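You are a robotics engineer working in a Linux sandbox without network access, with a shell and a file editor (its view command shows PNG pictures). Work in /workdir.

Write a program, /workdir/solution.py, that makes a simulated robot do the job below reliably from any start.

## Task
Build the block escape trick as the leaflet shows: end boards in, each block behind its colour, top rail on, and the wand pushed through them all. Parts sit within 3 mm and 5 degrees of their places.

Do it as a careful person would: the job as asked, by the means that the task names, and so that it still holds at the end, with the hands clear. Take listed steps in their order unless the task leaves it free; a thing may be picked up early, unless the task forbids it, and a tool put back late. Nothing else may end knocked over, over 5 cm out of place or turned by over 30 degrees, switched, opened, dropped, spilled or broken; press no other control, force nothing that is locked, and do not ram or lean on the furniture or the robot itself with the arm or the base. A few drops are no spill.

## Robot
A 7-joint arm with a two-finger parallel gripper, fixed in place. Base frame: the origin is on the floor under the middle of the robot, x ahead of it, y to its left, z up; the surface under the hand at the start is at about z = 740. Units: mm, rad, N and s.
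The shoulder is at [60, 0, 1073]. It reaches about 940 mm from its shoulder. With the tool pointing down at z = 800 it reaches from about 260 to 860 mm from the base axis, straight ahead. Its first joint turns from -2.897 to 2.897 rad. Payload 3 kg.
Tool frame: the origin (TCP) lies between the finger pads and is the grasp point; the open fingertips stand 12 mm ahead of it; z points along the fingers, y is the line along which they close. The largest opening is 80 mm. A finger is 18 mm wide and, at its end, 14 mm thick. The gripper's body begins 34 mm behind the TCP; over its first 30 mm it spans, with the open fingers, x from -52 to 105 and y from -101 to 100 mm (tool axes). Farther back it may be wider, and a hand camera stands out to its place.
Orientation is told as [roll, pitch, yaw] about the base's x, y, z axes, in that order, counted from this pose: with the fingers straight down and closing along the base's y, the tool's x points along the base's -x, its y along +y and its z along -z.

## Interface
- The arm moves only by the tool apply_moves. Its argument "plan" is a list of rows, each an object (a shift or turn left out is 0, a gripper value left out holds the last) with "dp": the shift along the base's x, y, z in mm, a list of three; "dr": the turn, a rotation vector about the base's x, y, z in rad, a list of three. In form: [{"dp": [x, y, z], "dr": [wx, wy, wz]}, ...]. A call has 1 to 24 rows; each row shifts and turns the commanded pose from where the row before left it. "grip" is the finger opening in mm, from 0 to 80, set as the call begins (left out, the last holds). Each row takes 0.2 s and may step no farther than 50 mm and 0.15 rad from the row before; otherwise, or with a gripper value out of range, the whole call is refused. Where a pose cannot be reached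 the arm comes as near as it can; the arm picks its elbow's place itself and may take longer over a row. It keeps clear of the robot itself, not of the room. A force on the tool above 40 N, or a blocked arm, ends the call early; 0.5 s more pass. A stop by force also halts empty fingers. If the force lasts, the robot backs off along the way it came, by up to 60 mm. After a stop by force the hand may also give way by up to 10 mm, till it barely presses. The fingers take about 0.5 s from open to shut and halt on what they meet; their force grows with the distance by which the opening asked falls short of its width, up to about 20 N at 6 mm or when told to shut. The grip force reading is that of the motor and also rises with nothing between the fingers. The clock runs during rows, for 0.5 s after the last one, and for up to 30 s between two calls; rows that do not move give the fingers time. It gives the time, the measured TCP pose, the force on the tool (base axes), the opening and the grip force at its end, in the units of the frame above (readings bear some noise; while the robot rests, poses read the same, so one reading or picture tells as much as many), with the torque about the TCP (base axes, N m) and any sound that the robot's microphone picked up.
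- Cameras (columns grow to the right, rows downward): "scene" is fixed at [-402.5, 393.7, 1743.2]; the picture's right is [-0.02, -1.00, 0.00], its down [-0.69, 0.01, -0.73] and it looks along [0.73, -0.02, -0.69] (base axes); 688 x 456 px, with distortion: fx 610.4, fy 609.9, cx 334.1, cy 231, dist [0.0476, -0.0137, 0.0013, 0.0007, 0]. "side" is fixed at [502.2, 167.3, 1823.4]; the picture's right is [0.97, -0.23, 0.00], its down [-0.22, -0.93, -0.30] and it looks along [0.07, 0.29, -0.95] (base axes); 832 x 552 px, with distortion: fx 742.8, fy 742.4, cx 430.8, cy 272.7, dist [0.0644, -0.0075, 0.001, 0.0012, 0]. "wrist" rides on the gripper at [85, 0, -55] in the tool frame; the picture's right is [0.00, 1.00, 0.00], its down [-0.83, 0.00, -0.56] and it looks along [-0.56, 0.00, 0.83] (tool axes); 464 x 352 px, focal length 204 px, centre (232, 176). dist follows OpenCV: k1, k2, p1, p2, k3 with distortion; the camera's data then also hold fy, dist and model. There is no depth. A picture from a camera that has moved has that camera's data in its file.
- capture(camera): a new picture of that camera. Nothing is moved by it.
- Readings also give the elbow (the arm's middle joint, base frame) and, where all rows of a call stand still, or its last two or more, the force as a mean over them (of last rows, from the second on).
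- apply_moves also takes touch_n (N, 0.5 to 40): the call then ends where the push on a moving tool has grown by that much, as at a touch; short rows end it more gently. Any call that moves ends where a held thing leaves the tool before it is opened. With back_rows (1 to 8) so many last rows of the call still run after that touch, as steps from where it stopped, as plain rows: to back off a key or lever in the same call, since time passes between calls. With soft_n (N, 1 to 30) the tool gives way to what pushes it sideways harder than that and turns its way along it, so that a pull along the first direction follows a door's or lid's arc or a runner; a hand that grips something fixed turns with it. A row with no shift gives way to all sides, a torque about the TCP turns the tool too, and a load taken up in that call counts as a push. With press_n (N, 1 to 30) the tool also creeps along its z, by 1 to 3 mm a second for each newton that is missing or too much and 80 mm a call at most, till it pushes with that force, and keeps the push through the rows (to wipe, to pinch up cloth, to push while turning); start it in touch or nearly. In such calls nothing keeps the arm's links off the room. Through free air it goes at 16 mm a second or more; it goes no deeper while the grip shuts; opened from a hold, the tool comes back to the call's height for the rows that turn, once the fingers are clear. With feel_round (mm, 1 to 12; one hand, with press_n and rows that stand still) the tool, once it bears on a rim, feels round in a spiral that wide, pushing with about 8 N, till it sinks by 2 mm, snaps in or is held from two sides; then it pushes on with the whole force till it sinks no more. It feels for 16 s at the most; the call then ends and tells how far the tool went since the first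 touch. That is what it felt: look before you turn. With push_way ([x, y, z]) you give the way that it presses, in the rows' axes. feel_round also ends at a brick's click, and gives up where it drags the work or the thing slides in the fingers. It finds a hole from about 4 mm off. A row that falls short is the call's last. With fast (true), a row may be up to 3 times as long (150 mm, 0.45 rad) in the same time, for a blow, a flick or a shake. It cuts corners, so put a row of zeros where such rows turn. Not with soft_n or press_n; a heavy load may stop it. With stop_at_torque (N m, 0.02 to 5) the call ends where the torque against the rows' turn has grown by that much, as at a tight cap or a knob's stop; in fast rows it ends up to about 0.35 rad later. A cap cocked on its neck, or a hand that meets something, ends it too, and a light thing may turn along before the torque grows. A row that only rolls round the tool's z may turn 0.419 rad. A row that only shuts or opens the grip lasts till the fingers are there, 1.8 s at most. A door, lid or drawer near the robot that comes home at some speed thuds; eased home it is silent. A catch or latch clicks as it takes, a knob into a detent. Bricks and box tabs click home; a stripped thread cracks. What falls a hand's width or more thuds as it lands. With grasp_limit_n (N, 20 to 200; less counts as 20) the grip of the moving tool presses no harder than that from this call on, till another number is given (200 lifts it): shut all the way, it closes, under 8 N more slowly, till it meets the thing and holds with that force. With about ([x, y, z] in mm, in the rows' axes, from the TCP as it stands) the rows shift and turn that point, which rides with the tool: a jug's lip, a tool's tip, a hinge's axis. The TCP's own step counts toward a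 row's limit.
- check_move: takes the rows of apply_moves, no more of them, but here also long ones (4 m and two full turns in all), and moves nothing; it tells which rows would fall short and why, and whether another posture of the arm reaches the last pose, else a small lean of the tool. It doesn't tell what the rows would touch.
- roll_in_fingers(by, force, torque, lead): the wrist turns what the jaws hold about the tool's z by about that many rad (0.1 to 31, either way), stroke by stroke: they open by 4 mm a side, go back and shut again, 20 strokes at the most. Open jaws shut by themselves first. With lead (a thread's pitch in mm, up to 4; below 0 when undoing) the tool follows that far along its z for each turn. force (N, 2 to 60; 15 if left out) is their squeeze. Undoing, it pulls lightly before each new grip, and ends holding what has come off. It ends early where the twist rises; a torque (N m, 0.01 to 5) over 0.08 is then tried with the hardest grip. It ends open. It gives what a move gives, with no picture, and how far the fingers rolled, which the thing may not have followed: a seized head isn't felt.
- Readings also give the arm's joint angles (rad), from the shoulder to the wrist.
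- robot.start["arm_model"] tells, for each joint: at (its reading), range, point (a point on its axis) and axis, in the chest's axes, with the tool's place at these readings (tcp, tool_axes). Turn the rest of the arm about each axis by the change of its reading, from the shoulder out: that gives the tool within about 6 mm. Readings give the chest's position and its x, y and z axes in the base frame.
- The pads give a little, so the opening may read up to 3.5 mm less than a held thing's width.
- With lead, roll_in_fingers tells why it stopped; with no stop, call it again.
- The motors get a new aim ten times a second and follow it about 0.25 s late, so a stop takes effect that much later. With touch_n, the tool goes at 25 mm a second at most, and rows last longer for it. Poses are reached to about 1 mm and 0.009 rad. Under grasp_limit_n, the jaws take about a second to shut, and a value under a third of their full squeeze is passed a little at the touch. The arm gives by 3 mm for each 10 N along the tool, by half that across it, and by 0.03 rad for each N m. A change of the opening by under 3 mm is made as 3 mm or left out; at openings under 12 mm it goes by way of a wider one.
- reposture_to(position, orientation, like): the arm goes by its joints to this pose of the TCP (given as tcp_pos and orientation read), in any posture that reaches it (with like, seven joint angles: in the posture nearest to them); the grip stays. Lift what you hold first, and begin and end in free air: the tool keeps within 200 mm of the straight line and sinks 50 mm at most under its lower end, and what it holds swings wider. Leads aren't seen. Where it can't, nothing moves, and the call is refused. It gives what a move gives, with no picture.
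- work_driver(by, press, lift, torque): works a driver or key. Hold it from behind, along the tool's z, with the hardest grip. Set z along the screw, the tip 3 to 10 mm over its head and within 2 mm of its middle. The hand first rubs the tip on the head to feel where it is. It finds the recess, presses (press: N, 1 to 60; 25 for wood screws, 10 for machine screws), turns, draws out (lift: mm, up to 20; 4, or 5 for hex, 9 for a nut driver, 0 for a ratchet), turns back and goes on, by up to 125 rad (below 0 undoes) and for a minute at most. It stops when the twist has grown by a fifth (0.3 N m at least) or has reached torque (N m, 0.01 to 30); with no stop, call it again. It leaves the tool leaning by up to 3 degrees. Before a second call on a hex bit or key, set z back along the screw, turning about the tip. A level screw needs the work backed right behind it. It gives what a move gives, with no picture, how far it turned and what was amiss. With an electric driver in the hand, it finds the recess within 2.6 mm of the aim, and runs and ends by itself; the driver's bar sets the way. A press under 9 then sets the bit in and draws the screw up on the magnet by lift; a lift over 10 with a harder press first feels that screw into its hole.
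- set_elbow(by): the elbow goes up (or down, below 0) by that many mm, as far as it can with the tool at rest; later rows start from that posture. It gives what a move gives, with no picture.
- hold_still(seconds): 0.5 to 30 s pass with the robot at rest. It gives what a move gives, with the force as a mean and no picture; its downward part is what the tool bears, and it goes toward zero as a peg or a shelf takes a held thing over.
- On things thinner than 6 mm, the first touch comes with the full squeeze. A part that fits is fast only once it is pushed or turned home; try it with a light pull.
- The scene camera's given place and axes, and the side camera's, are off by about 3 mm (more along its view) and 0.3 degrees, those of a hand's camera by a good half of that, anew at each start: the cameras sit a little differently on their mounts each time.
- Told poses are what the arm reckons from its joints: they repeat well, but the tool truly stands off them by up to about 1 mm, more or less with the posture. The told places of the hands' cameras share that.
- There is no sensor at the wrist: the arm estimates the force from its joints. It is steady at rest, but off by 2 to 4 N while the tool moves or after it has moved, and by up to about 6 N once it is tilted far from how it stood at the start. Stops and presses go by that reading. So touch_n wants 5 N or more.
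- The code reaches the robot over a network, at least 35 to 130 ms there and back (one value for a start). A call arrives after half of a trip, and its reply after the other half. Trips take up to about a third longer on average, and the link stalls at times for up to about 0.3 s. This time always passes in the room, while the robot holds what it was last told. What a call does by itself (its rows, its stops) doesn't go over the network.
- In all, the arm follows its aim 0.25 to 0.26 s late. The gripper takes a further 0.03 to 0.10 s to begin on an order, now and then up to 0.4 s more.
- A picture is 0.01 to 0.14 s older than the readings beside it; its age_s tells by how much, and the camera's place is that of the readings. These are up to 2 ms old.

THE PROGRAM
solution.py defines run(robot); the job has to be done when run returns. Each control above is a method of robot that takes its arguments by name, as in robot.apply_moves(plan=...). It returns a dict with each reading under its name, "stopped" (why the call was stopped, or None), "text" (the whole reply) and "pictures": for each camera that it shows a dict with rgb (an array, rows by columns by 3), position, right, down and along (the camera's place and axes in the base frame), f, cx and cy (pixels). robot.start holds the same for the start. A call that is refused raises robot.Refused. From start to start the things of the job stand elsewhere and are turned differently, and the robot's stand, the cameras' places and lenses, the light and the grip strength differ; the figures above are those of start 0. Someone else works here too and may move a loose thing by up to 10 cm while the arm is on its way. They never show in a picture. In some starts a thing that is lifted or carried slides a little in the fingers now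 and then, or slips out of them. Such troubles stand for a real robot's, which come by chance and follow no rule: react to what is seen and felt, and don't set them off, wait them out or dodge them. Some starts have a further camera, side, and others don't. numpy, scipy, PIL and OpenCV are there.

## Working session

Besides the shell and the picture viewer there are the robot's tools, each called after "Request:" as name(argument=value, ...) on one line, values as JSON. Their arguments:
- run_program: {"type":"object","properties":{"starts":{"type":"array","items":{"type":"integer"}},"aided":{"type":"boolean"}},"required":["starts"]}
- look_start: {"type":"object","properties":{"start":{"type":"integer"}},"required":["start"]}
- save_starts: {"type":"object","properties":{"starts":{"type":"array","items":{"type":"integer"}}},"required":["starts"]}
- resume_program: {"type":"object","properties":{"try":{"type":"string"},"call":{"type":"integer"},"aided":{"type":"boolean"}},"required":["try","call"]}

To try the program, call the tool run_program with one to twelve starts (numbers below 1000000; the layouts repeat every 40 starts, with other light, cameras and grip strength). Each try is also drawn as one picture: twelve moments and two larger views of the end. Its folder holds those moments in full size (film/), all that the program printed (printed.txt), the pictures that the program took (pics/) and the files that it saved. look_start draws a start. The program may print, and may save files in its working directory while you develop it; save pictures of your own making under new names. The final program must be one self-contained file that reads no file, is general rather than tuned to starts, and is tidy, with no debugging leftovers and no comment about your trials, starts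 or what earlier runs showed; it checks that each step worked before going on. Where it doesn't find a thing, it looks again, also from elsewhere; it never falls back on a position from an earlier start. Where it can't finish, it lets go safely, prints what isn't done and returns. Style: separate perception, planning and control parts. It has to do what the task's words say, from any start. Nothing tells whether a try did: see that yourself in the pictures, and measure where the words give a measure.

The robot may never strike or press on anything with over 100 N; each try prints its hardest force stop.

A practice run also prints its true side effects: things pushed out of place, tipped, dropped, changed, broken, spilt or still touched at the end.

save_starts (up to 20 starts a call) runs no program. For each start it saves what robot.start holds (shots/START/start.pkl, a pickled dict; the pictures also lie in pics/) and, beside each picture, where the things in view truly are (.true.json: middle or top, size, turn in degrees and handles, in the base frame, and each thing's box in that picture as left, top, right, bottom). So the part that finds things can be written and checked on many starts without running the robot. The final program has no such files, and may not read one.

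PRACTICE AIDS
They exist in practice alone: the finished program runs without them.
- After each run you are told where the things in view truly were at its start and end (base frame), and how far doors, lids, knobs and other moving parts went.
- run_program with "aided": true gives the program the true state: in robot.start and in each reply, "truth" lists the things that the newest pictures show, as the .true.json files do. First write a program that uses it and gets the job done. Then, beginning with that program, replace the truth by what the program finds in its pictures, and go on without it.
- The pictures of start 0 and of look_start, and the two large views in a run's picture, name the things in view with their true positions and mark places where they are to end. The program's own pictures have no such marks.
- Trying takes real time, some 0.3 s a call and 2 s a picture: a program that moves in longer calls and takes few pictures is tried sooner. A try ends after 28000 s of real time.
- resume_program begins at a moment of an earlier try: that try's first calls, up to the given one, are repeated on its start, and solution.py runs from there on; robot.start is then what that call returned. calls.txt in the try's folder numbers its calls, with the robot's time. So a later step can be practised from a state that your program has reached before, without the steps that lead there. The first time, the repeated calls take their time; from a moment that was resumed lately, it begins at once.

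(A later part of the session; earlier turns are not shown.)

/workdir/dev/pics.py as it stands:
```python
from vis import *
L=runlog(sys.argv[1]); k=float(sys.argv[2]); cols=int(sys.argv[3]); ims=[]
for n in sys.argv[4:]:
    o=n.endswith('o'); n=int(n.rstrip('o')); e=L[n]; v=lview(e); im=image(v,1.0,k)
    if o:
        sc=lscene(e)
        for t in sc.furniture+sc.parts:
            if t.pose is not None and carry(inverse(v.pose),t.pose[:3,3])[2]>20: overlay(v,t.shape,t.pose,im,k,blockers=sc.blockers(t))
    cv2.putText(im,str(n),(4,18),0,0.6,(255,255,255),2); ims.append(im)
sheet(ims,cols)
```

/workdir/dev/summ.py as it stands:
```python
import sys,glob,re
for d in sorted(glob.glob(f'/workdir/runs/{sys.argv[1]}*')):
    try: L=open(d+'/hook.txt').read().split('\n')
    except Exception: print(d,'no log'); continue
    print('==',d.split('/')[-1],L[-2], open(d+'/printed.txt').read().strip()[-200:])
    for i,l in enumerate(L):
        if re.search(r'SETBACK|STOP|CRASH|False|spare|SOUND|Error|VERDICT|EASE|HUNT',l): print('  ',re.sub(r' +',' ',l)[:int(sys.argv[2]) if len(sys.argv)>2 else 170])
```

Request:
run_program(starts=[80,91,117,115,108,106,81,89], aided=true)

```text
start 80: the program ran to its end; ended at 535 s after 307 calls; force stops 0; side effects: none; picture: runs/015_start80/film.png
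truly, at the start (base frame, mm): weighted plinth middle [506.0, 374.0, 755.0], turned -124.0 degrees; green block middle [420.0, 612.0, 762.0], turned -54.0 degrees; red block middle [415.0, 520.0, 762.0], turned -43.0 degrees; yellow block middle [377.0, 662.0, 762.0], turned -133.0 degrees; purple block middle [328.0, 619.0, 762.0], turned -49.0 degrees; orange block middle [463.0, 562.0, 762.0], turned 41.0 degrees; blue block middle [372.0, 570.0, 762.0], turned 41.0 degrees; end board middle [444.0, 686.0, 774.0], turned -49.0 degrees; end board middle [497.0, 626.0, 774.0], turned -49.0 degrees; top rail middle [871.0, 320.0, 762.0], turned -45.0 degrees; black wand middle [836.0, 284.0, 762.0], turned -45.0 degrees; block tray middle [421.0, 613.0, 746.0], turned -49.0 degrees
truly, at the end (base frame, mm): weighted plinth middle [504.0, 367.0, 755.0], turned -123.0 degrees; green block middle [554.0, 442.0, 781.0], turned -123.0 degrees; red block middle [534.0, 413.0, 781.0], turned -123.0 degrees; yellow block middle [514.0, 382.0, 781.0], turned -123.0 degrees; purple block middle [495.0, 352.0, 781.0], turned -123.0 degrees; orange block middle [475.0, 322.0, 781.0], turned 57.0 degrees; blue block middle [455.0, 292.0, 781.0], turned 57.0 degrees; end board middle [440.0, 269.0, 786.0], turned -123.0 degrees; end board middle [569.0, 465.0, 786.0], turned -123.0 degrees; top rail middle [505.0, 367.0, 807.0], turned 57.0 degrees; black wand middle [503.0, 366.0, 780.0], turned 57.0 degrees; block tray middle [421.0, 613.0, 746.0], turned -49.0 degrees

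start 91: the program ran to its end; ended at 481 s after 268 calls; force stops 0; side effects: none; picture: runs/015_start91/film.png
truly, at the start (base frame, mm): weighted plinth middle [501.0, 457.0, 755.0], turned -39.0 degrees; green block middle [266.0, 758.0, 762.0], turned -31.0 degrees; red block middle [297.0, 671.0, 762.0], turned -20.0 degrees; yellow block middle [207.0, 787.0, 762.0], turned -110.0 degrees; purple block middle [180.0, 746.0, 762.0], turned 162.0 degrees; orange block middle [315.0, 743.0, 762.0], turned -113.0 degrees; blue block middle [238.0, 700.0, 762.0], turned 64.0 degrees; end board middle [260.0, 836.0, 774.0], turned -26.0 degrees; end board middle [332.0, 800.0, 774.0], turned -26.0 degrees; top rail middle [717.0, 468.0, 762.0], turned -45.0 degrees; black wand middle [682.0, 432.0, 762.0], turned -45.0 degrees
truly, at the end (base frame, mm): weighted plinth middle [498.0, 455.0, 755.0], turned -38.0 degrees; green block middle [427.0, 510.0, 781.0], turned -38.0 degrees; red block middle [456.0, 488.0, 781.0], turned -38.0 degrees; yellow block middle [484.0, 466.0, 781.0], turned 142.0 degrees; purple block middle [512.0, 445.0, 781.0], turned 142.0 degrees; orange block middle [541.0, 423.0, 781.0], turned 142.0 degrees; blue block middle [569.0, 400.0, 781.0], turned -38.0 degrees; end board middle [591.0, 383.0, 786.0], turned -38.0 degrees; end board middle [406.0, 528.0, 786.0], turned 142.0 degrees; top rail middle [498.0, 456.0, 807.0], turned -38.0 degrees; black wand middle [498.0, 455.0, 780.0], turned -38.0 degrees; wand tray middle [701.0, 452.0, 751.0], turned -45.0 degrees; block escape leaflet middle [606.0, 803.0, 873.0], turned -46.0 degrees

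start 117: the program ran to its end; ended at 563 s after 320 calls; force stops 0; side effects: none; picture: runs/015_start117/film.png
truly, at the start (base frame, mm): weighted plinth middle [543.0, -51.0, 755.0], turned -88.0 degrees; green block middle [628.0, 220.0, 762.0], turned -95.0 degrees; red block middle [564.0, 154.0, 762.0], turned -84.0 degrees; yellow block middle [619.0, 289.0, 762.0], turned -117.0 degrees; purple block middle [564.0, 286.0, 762.0], turned -90.0 degrees; orange block middle [628.0, 154.0, 762.0], turned 0.0 degrees; blue block middle [564.0, 220.0, 762.0], turned 0.0 degrees; end board middle [695.0, 260.0, 774.0], turned -90.0 degrees; end board middle [695.0, 180.0, 774.0], turned -90.0 degrees; top rail middle [745.0, -299.0, 762.0], turned -89.0 degrees; black wand middle [695.0, -299.0, 762.0], turned -89.0 degrees; wand tray middle [723.0, -299.0, 751.0], turned -89.0 degrees
truly, at the end (base frame, mm): weighted plinth middle [543.0, -51.0, 755.0], turned -88.0 degrees; green block middle [540.0, 39.0, 781.0], turned -88.0 degrees; red block middle [541.0, 3.0, 781.0], turned -88.0 degrees; yellow block middle [542.0, -33.0, 781.0], turned -88.0 degrees; purple block middle [544.0, -69.0, 781.0], turned -88.0 degrees; orange block middle [545.0, -105.0, 781.0], turned -88.0 degrees; blue block middle [546.0, -141.0, 781.0], turned -88.0 degrees; end board middle [538.0, 67.0, 786.0], turned -88.0 degrees; end board middle [547.0, -168.0, 786.0], turned -88.0 degrees; top rail middle [543.0, -51.0, 807.0], turned -88.0 degrees; black wand middle [542.0, -49.0, 780.0], turned -88.0 degrees; wand tray middle [723.0, -299.0, 751.0], turned -89.0 degrees
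Not finished: the wand was not found. Not in place: wand.

start 115: the program ran to its end; ended at 403 s after 241 calls; force stops 0; side effects: none; picture: runs/015_start115/film.png
truly, at the start (base frame, mm): weighted plinth middle [516.0, 51.0, 755.0], turned 165.0 degrees; green block middle [628.0, 270.0, 762.0], turned -95.0 degrees; red block middle [579.0, 217.0, 762.0], turned -9.0 degrees; yellow block middle [628.0, 336.0, 762.0], turned -174.0 degrees; purple block middle [564.0, 336.0, 762.0], turned -90.0 degrees; orange block middle [628.0, 204.0, 762.0], turned 0.0 degrees; blue block middle [564.0, 270.0, 762.0], turned 0.0 degrees; end board middle [695.0, 310.0, 774.0], turned -90.0 degrees; end board middle [695.0, 230.0, 774.0], turned -90.0 degrees; top rail middle [737.0, -306.0, 762.0], turned -88.0 degrees; black wand middle [687.0, -308.0, 762.0], turned -88.0 degrees; block tray middle [630.0, 270.0, 746.0], turned -90.0 degrees; block escape leaflet middle [895.0, 30.0, 873.0], turned -90.0 degrees
truly, at the end (base frame, mm): weighted plinth middle [516.0, 51.0, 755.0], turned 165.0 degrees; green block middle [603.0, 28.0, 781.0], turned 165.0 degrees; red block middle [569.0, 37.0, 781.0], turned -15.0 degrees; yellow block middle [533.0, 47.0, 781.0], turned 165.0 degrees; purple block middle [499.0, 57.0, 781.0], turned 165.0 degrees; orange block middle [465.0, 66.0, 781.0], turned -15.0 degrees; blue block middle [430.0, 76.0, 781.0], turned -15.0 degrees; end board middle [403.0, 83.0, 786.0], turned -15.0 degrees; end board middle [630.0, 21.0, 786.0], turned 165.0 degrees; top rail middle [517.0, 52.0, 807.0], turned -16.0 degrees; black wand middle [516.0, 52.0, 780.0], turned -15.0 degrees; block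 escape leaflet middle [895.0, 30.0, 873.0], turned -90.0 degrees; block tray middle [630.0, 270.0, 746.0], turned -90.0 degrees; wand tray middle [715.0, -307.0, 751.0], turned -88.0 degrees

start 108: the program ran to its end; ended at 356 s after 200 calls; force stops 0; side effects: escape wand is still touched; picture: runs/015_start108/film.png
truly, at the start (base frame, mm): weighted plinth middle [554.0, 111.0, 755.0], turned 24.0 degrees; green block middle [619.0, 351.0, 762.0], turned -99.0 degrees; red block middle [551.0, 289.0, 762.0], turned -88.0 degrees; yellow block middle [623.0, 417.0, 762.0], turned -178.0 degrees; purple block middle [559.0, 421.0, 762.0], turned -94.0 degrees; orange block middle [610.0, 270.0, 762.0], turned -128.0 degrees; blue block middle [541.0, 341.0, 762.0], turned -65.0 degrees; end board middle [688.0, 387.0, 774.0], turned -94.0 degrees; end board middle [683.0, 307.0, 774.0], turned -94.0 degrees; top rail middle [742.0, -190.0, 762.0], turned -90.0 degrees; black wand middle [692.0, -190.0, 762.0], turned -90.0 degrees; wand tray middle [720.0, -190.0, 751.0], turned -90.0 degrees
truly, at the end (base frame, mm): weighted plinth middle [553.0, 111.0, 755.0], turned 24.0 degrees; green block middle [470.0, 74.0, 781.0], turned -157.0 degrees; red block middle [504.0, 89.0, 781.0], turned -156.0 degrees; yellow block middle [537.0, 103.0, 781.0], turned -156.0 degrees; purple block middle [569.0, 118.0, 781.0], turned -156.0 degrees; orange block middle [602.0, 133.0, 781.0], turned -156.0 degrees; blue block middle [635.0, 147.0, 781.0], turned -156.0 degrees; end board middle [661.0, 158.0, 786.0], turned -156.0 degrees; end board middle [445.0, 63.0, 786.0], turned -156.0 degrees; top rail middle [553.0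, 111.0, 807.0], turned 24.0 degrees; black wand middle [280.0, 3.0, 746.0], turned 25.0 degrees; wand tray middle [720.0, -190.0, 751.0], turned -90.0 degrees
Not finished: there is nowhere to set the wand down. Not in place: wand.

start 106: the program ran to its end; ended at 514 s after 291 calls; force stops 0; side effects: none; picture: runs/015_start106/film.png
truly, at the start (base frame, mm): weighted plinth middle [476.0, 445.0, 755.0], turned -127.0 degrees; green block middle [344.0, 665.0, 762.0], turned -48.0 degrees; red block middle [349.0, 573.0, 762.0], turned -37.0 degrees; yellow block middle [296.0, 710.0, 762.0], turned -127.0 degrees; purple block middle [252.0, 663.0, 762.0], turned -43.0 degrees; orange block middle [393.0, 620.0, 762.0], turned 47.0 degrees; blue block middle [298.0, 629.0, 762.0], turned -113.0 degrees; end board middle [360.0, 741.0, 774.0], turned -43.0 degrees; end board middle [419.0, 687.0, 774.0], turned -43.0 degrees; top rail middle [861.0, 329.0, 762.0], turned -43.0 degrees; black wand middle [827.0, 292.0, 762.0], turned -43.0 degrees
truly, at the end (base frame, mm): weighted plinth middle [476.0, 445.0, 755.0], turned -127.0 degrees; green block middle [530.0, 517.0, 781.0], turned -127.0 degrees; red block middle [508.0, 489.0, 781.0], turned -127.0 degrees; yellow block middle [487.0, 460.0, 781.0], turned -127.0 degrees; purple block middle [465.0, 431.0, 781.0], turned -127.0 degrees; orange block middle [444.0, 402.0, 781.0], turned 53.0 degrees; blue block middle [422.0, 374.0, 781.0], turned -127.0 degrees; end board middle [547.0, 539.0, 786.0], turned -127.0 degrees; end board middle [406.0, 352.0, 786.0], turned -127.0 degrees; top rail middle [476.0, 446.0, 807.0], turned 53.0 degrees; black wand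 middle [475.0, 445.0, 780.0], turned 53.0 degrees; block tray middle [346.0, 666.0, 746.0], turned -43.0 degrees
Not finished: the parts do not stay in their places. Not in place: end board.

start 81: the program ran to its end; ended at 260 s after 142 calls; force stops 0; side effects: none; picture: runs/015_start81/film.png
truly, at the start (base frame, mm): weighted plinth middle [539.0, -74.0, 755.0], turned 69.0 degrees; green block middle [608.0, 323.0, 762.0], turned -103.0 degrees; red block middle [535.0, 267.0, 762.0], turned -92.0 degrees; yellow block middle [618.0, 388.0, 762.0], turned 178.0 degrees; purple block middle [554.0, 397.0, 762.0], turned -98.0 degrees; orange block middle [599.0, 258.0, 762.0], turned -8.0 degrees; blue block middle [558.0, 317.0, 762.0], turned -91.0 degrees; end board middle [680.0, 353.0, 774.0], turned -98.0 degrees; end board middle [669.0, 274.0, 774.0], turned -98.0 degrees; top rail middle [742.0, -240.0, 762.0], turned -90.0 degrees; black wand middle [692.0, -240.0, 762.0], turned -90.0 degrees; wand tray middle [720.0, -240.0, 751.0], turned -90.0 degrees
truly, at the end (base frame, mm): weighted plinth middle [539.0, -74.0, 755.0], turned 69.0 degrees; green block middle [608.0, 323.0, 762.0], turned -103.0 degrees; red block middle [535.0, 267.0, 762.0], turned -92.0 degrees; yellow block middle [590.0, 388.0, 762.0], turned 120.0 degrees; purple block middle [553.0, 398.0, 762.0], turned -98.0 degrees; orange block middle [599.0, 258.0, 762.0], turned -8.0 degrees; blue block middle [558.0, 317.0, 762.0], turned -91.0 degrees; end board middle [582.0, 35.0, 786.0], turned -111.0 degrees; end board middle [497.0, -184.0, 786.0], turned -111.0 degrees; top rail middle [742.0, -240.0, 762.0], turned -90.0 degrees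; black wand middle [692.0, -240.0, 762.0], turned -90.0 degrees; block tray middle [610.0, 323.0, 746.0], turned -98.0 degrees; red t-shirt middle [644.0, 577.0, 790.0], its own corners (two of the hem, then the upper outer ends) [[601.0, 478.0, 746.0], [619.0, 510.0, 745.0], [684.0, 480.0, 774.0], [669.0, 480.0, 748.0]], the middle of its top edge [666.0, 635.0, 823.0], 12% lying open; washing basket middle [650.0, 580.0, 782.0], turned -180.0 degrees; block escape leaflet middle [898.0, 113.0, 873.0], turned -89.0 degrees
Not finished: there is no way to take hold of the yellow block. Not in place: yellow block, red block, green block, blue block, orange block, purple block, top rail, wand.

start 89: the program ran to its end; ended at 516 s after 275 calls; force stops 0; side effects: none; picture: runs/015_start89/film.png
truly, at the start (base frame, mm): weighted plinth middle [444.0, 411.0, 755.0], turned -47.0 degrees; green block middle [219.0, 727.0, 762.0], turned -45.0 degrees; red block middle [228.0, 635.0, 762.0], turned -34.0 degrees; yellow block middle [169.0, 769.0, 762.0], turned -124.0 degrees; purple block middle [127.0, 720.0, 762.0], turned -40.0 degrees; orange block middle [266.0, 666.0, 762.0], turned 44.0 degrees; blue block middle [178.0, 678.0, 762.0], turned 50.0 degrees; end board middle [232.0, 804.0, 774.0], turned -40.0 degrees; end board middle [293.0, 752.0, 774.0], turned -40.0 degrees; top rail middle [699.0, 427.0, 762.0], turned -44.0 degrees; black wand middle [664.0, 391.0, 762.0], turned -44.0 degrees
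truly, at the end (base frame, mm): weighted plinth middle [444.0, 411.0, 755.0], turned -46.0 degrees; green block middle [506.0, 346.0, 781.0], turned -46.0 degrees; red block middle [382.0, 476.0, 781.0], turned -47.0 degrees; yellow block middle [407.0, 450.0, 781.0], turned 134.0 degrees; purple block middle [431.0, 424.0, 781.0], turned -46.0 degrees; orange block middle [457.0, 398.0, 781.0], turned -46.0 degrees; blue block middle [481.0, 372.0, 781.0], turned -46.0 degrees; end board middle [363.0, 496.0, 786.0], turned 133.0 degrees; end board middle [525.0, 326.0, 786.0], turned -46.0 degrees; top rail middle [444.0, 411.0, 807.0], turned -47.0 degrees; black wand middle [443.0, 411.0, 780.0], turned -46.0 degrees; block tray middle [220.0, 728.0, 746.0], turned -40.0 degrees; block escape leaflet middle [589.0, 751.0, 873.0], turned -45.0 degrees; wand tray middle [684.0, 411.0, 751.0], turned -44.0 degrees
```

```bash
cd /workdir; python3 dev/summ.py 015 150 | awk '{k=$0; sub(/^ *\[[^]]*\]/,"",k); c[k]++; if (c[k]<=2 || /^==/) print; if (/^==/) delete c}' | cut -c1-170
```

```text
== 015_start106 [514s c290 p74] cpu 64 Not finished: the parts do not stay in their places. Not in place: end board.
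   [12s c9 p4] locate leaflet False 
   [32s c17 p8] locate leaflet False 
   [123s c52 p20] EASE [ 0.5 0.4 -1.7] 
   [124s c53 p20] SETBACK in insert : the end board did not go in felt [ -3. -0.2 -17.4] [0. 0. 0.] [0.7, -0.4, 0.7] gap 43.2
   [126s c54 p20] STOP None ['out of reach, approached as far as the arm can: row 1'] [546.3, 538.8, 833.0] [0.9, 1.3, -0.1] 43.2 [1.107, 0.801, -0.312, 
   [162s c80 p26] track yellow block False [0. 0. 0.] [-0. 0. -0.] q-40/-0.38 err [-31. 3.6 -0.4] 7.4 
   [162s c80 p26] SETBACK in approach : the yellow block is not where it was 
   [162s c80 p26] HUNT yellow block
   [265s c152 p41] STOP stopped in row 3: the held thing left the tool; the commanded pose is now the measured one [] [392.4, 620.4, 813.3] [0.8, -0.2, 0
   [265s c152 p41] SETBACK in move : the arm was stopped on its way 
   [267s c153 p41] HUNT orange block
   [432s c252 p61] SETBACK in carry_on : there is no way to take hold of the end board 
   [432s c252 p61] HUNT end board
   [468s c270 p66] SETBACK in carry_on : there is no way to take hold of the end board 
   [471s c271 p66] STOP None ['out of reach, approached as far as the arm can: row 1'] [383.1, 328.7, 857.6] [0.6, 1.6, 0.7] 20.9 [1.92, 0.288, -1.082, 2
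   [471s c271 p66] HUNT end board
   [514s c290 p74] STOP None ['out of reach, approached as far as the arm can: row 1'] [383.4, 328.0, 858.8] [1.4, 0.9, 0.8] 20.9 [1.801, 0.239, -1.0, 2.
   [514s c290 p74] VERDICT n 10 worst 1.1 end board yaw 0 wand [ 0.6 -0.8 0. ]
== 015_start108 [355s c199 p44] cpu 105 Not finished: there is nowhere to set the wand down. Not in place: wand.
   [168s c98 p24] EASE [-1.4 -1.5 -3.8] it sank and bears again, or is held from two sides; 
   [310s c194 p44] SETBACK in deliver : there is nowhere to set the wand down 
   [318s c195 p44] SETBACK in deliver : there is nowhere to set the wand down 
   [355s c199 p44] VERDICT n 11 worst 295.5 black wand yaw 1 wand [-293.3 12.4 -34. ]
== 015_start115 [402s c240 p49] cpu 41 
   [402s c240 p49] VERDICT n 10 worst 1.9 blue block yaw 1 wand [ 0.3 -1. 0. ]
== 015_start117 [563s c319 p87] cpu 81 Not finished: the wand was not found. Not in place: wand.
   [126s c67 p19] INSERT r480 tw58 p-1 ro0 spare end [-0.5 0.1 -0.3] [-0. 0.2 -0. ] touch [-0.8, -0.2, 2.2]
   [150s c83 p22] INSERT r640 tw72 p-29 ro0 spare end [ 0.1 0.5 -2.4] [-0.2 -0. 0.2] None [-0.7, 1.9, 1.4]
   [394s c242 p54] plinth False [ 0. -0.3 0.1] [-0. 0. 0.] q0.14 err [-0.7 -0.6 -0.4] 0.2
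   [413s c252 p55] track wand False [0. 0. 0.] [ 0. 0. -0.] q-1/-0.04 err [ 0.8 -0.9 -1.1] 0.3 tilt15 OFFSET -1.4
   [413s c252 p55] SETBACK in approach : the wand is not where it was 
   [414s c253 p55] STOP None ['out of reach, approached as far as the arm can: row 1'] [548.4, -208.0, 857.2] [-0.7, 0.4, 0.0] 25.6 [0.058, 0.377, -0.487
   [414s c253 p55] HUNT wand
   [422s c257 p57] locate wand False 
   [428s c261 p59] locate wand False 
   [563s c319 p87] STOP None ['out of reach, approached as far as the arm can: row 1'] [661.0, -481.4, 1001.8] [-0.5, -1.5, 0.7] 25.6 [2.271, -0.707, -2.
   [563s c319 p87] VERDICT n 10 worst 2.2 black wand yaw 0 wand [-2. -0.9 0. ]
== 015_start80 [534s c306 p65] cpu 63 
   [121s c64 p17] STOP stopped in row 3: the held thing left the tool; the commanded pose is now the measured one [] [376.3, 661.3, 812.3] [-0.5, 0.6, 0.
   [121s c64 p17] SETBACK in move : the arm was stopped on its way 
   [123s c65 p17] HUNT yellow block
   [178s c100 p24] EASE [-0.6 -2.4 -3.6] it sank and bears again, or is held from two sides; 
   [213s c126 p29] STOP stopped in row 3: the held thing left the tool; the commanded pose is now the measured one [] [372.3, 569.2, 811.9] [0.6, 1.0, 0.
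   [213s c126 p29] SETBACK in move : the arm was stopped on its way 
   [215s c127 p29] HUNT blue block
   [301s c176 p39] EASE [-1.6 -5.5 -3.8] 
   [329s c189 p43] SETBACK in seize : the top rail could not be gripped felt [ 1.1 -4.2 1.8] [-0.3 0.5 -1.2] [-1.6, 1.7, 0.3] gap 45.6
   [331s c190 p43] STOP None ['out of reach, approached as far as the arm can: row 1'] [771.4, 394.0, 834.6] [-1.2, 2.3, 2.0] 45.6 [0.763, 1.089, -0.382,
   [350s c199 p45] held top rail False [-0. -0. 0.] [-0. 0. 0.] q-3/-0.08 err [-1.8 -5.3 22.1] -2.5 tilt16
   [354s c202 p45] INSERT r654 tw-82 p0 ro13 spare end [-0.1 -0.7 -1.7] [-0.1 0. 0.1] None [-1.7, 0.6, 2.8]
   [359s c206 p46] SETBACK in carry_on : there is no way to take hold of the top rail 
   [360s c207 p46] HUNT top rail
   [452s c258 p57] SETBACK in seize : the wand could not be gripped felt [-2.1 -2.6 -0.7] [-0.1 0.5 0.2] [-0.2, 2.3, 0.6] gap 25.8
   [534s c306 p65] VERDICT n 10 worst 1.4 black wand yaw 0 wand [ 1.4 -0.3 0. ]
== 015_start81 [259s c141 p54] cpu 55 Not finished: there is no way to take hold of the yellow block. Not in place: yellow block, red block, green block, blue block, oran
   [12s c9 p4] locate leaflet False 
   [82s c36 p15] STOP stopped in row 3: the held thing left the tool; the commanded pose is now the measured one [] [679.7, 351.7, 826.6] [-0.7, -0.9, 0.
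   [82s c36 p15] SETBACK in move : the arm was stopped on its way 
   [84s c38 p15] STOP None ['out of reach, approached as far as the arm can: row 1'] [680.0, 351.5, 835.0] [-0.5, 0.1, -0.1] 0.0 [0.805, 0.838, -0.361, 1
   [84s c38 p15] HUNT end board
   [151s c81 p24] STOP stopped in row 5: the held thing left the tool; the commanded pose is now the measured one [] [603.3, 294.5, 864.6] [-1.5, 0.8, -0
   [151s c81 p24] SETBACK in move : the arm was stopped on its way 
   [151s c81 p24] HUNT yellow block
   [156s c85 p26] SETBACK in carry_on : there is no way to take hold of the yellow block 
   [156s c85 p26] HUNT yellow block
   [163s c89 p28] SETBACK in carry_on : there is no way to take hold of the yellow block 
   [259s c141 p54] VERDICT n 10 worst 491.9 green block yaw 77 wand [-100.1 -202.3 -18. ]
== 015_start89 [515s c274 p58] cpu 49 
   [102s c37 p12] EASE [-1.8 1.1 -0.2] 
   [103s c38 p12] SETBACK in insert : the end board did not go in felt [ -2.5 0.1 -14.3] [ 0. -0. -0.] [-0.1, 2.7, 0.7] gap 11.8
   [130s c48 p13] EASE [-2. 1.7 0. ] 
   [131s c49 p13] SETBACK in insert : the end board did not go in felt [ -2.8 -0. -14.4] [-0. 0. -0.] [1.1, 2.7, 1.7] gap 11.8
   [155s c57 p14] EASE [-2.3 0.7 -0.1] 
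   [157s c58 p14] SETBACK in insert : the end board did not go in felt [ -2.7 -0.1 -14.5] [-0. 0. -0.] [2.4, 1.1, 4.6] gap 11.8
   [158s c60 p15] HUNT plinth
   [182s c73 p18] EASE [ -1.4 0.3 -11.9] it sank and bears again, or is held from two sides; 
   [278s c135 p30] INSERT r535 tw150 p-0 ro0 spare end [ 0.6 0.7 -0.6] [ 0.1 -0.1 0.2] touch [0.2, 0.6, 0.5]
   [327s c168 p36] track blue block False [0. 0. 0.] [-0. -0. -0.] q1/0.01 err [ 0.2 0.5 -0.5] -0.4 SEAT [ 0. 0. -0.] [-0. -0. -0.]
   [327s c168 p36] HUNT blue block
   [462s c247 p53] plinth False [ 0.2 -0.5 -0.3] [-0. 0. 0.] q0.09 err [-0.1 -0.6 -0.5] -0.4
   [515s c274 p58] VERDICT n 10 worst 179.8 green block yaw 1 wand [-0.7 -0.7 0. ]
== 015_start91 [480s c267 p63] cpu 49 
   [13s c9 p4] locate leaflet False 
   [33s c17 p8] locate leaflet False 
   [138s c68 p23] INSERT r616 tw130 p35 ro0 spare end [-1.2 0.6 -0.5] [ 0.2 -0. 0.2] None [-0.6, -1.6, 6.0]
   [231s c132 p36] INSERT r483 tw78 p12 ro-1 spare end [-0.9 0.7 1.2] [ 0.2 -0.1 -0.1] touch [0.4, -1.8, 3.5]
   [277s c153 p40] EASE [-4.6 -3.2 0. ] 
   [289s c161 p42] SETBACK in seize : the blue block could not be gripped felt [-1.1 -0.6 3.7] [-0.4 -0.2 0.1] [-1.7, -1.8, 0.4] gap 45.7
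   [290s c162 p42] STOP None ['out of reach, approached as far as the arm can: row 1'] [236.3, 699.6, 834.0] [-1.6, -2.9, 1.5] 45.7 [1.075, 0.857, 0.323,
   [480s c267 p63] VERDICT n 10 worst 1.3 orange block yaw 0 wand [-0. 0. 0.]
```

```bash
cd /workdir; awk '/INSPECT/{n++} n>=2' runs/015_start106/hook.txt | cut -c1-200 | head -14; grep -h "leaflet" runs/015*/hook.txt | cut -c1-140; python3 dev/pics.py 015_start106 1.5 2 60o 61o
```

```text
[423s c247 p59] INSPECT
[432s c252 p61]   plinth True [ 1.2 -0.4  0.8] [ 0. -0.  0.] q0.51 err [-0.9 -0.  -0. ] 0.0
[432s c252 p61]   track end board True [ 0.2 -0.2  0.1] [ 0.   0.  -1.2] q18/0.26 err [-1.1  0.2  0. ] -0.6 SEAT [-0.3 -0.1  0.2] [-0.   0.  -0.6]
[432s c252 p61]   track end board True [-1.8  1.1 -1.4] [-0.   0.  -0.6] q14/0.23 err [ 0.7  0.1 -0.8] -0.5 SEAT [-2.1  1.2 -1. ] [-0.1 -0.1 -0.6]
[432s c252 p61]   track top rail True [-0.9 -0.4 -0.3] [ 0.3 -0.   0.2] q138/0.48 err [-0.9  0.5 -0.4] 0.1 SEAT [-0.3 -0.3 -0.1] [ 0.3 -0.   0.1]
[432s c252 p61]   track wand True [-1.  -0.  -0.2] [-0.   0.   0.1] q20/0.34 err [-0.6 -0.3 -0.8] 0.1 OFFSET -2.2
[432s c252 p61] SETBACK in carry_on : there is no way to take hold of the end board 
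[432s c252 p61] HUNT end board
[441s c256 p63] locate end board True [404.7 350.8 786.7] q19/0.22 err [-1.3 -1.2  0.7] 1.8
[449s c258 p64]   plinth True [ 0.1 -0.3 -0. ] [-0. -0. -0.] q0.45 err [-1.3  0.1 -0.1] 0.0
[449s c258 p64]   track wand True [-0.4 -0.1  0.1] [-0.   0.  -0.2] q10/0.34 err [-0.8  0.2 -0.7] -0.0 OFFSET -2.5
[454s c261 p64] SEIZE wand w12 gap26 at [-146.     0.     7.5] r757 tw185 p-0 ro0 read 11.0 off [0.9 0.  0.8] [0.  0.1 0. ]
[458s c265 p64] PUSHED to -0.7 felt [ 1.6 -0.8  0.7] [-0.1  0.2 -0.1] [1.5, 1.2, 0.4] gap 11.0
[458s c265 p64] INSPECT
[12s c9 p4] locate leaflet False   
[32s c17 p8] locate leaflet False   
[46s c25 p12] locate leaflet False   
[12s c9 p4] locate leaflet True [797.8 128.6 741.4] q63/0.63 
[12s c9 p4] locate leaflet True [800.7  32.  741.2] q65/0.67 
[12s c9 p4] locate leaflet True [799.5 -19.5 741.2] q69/0.65 
[13s c9 p4] locate leaflet True [714.9 570.2 741.5] q25/0.45 
[12s c9 p4] locate leaflet False   
[32s c17 p8] locate leaflet True [804.3 110.2 742. ] q113/0.66 
[13s c9 p4] locate leaflet True [525.7 683.5 741.6] q50/0.64 
[13s c9 p4] locate leaflet False   
[33s c17 p8] locate leaflet False   
[47s c25 p12] locate leaflet False   
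```

```bash
cd /workdir && ls && wc -l src/*.py && ls runs | tail -20
```

```text
__pycache__
build.sh
dev
pics
runs
shots
solution.py
src
start0
tabl.py
v
  179 src/10_geometry.py
  229 src/15_shapes.py
  332 src/20_perception.py
  246 src/25_scene.py
  417 src/30_planning.py
  447 src/40_control.py
 1850 total
011_start5
012_start0
012_start11
012_start14
012_start22
012_start23
012_start37
013_start23
014_start14
014_start22
014_start23
014_start45
015_start106
015_start108
015_start115
015_start117
015_start80
015_start81
015_start89
015_start91
```

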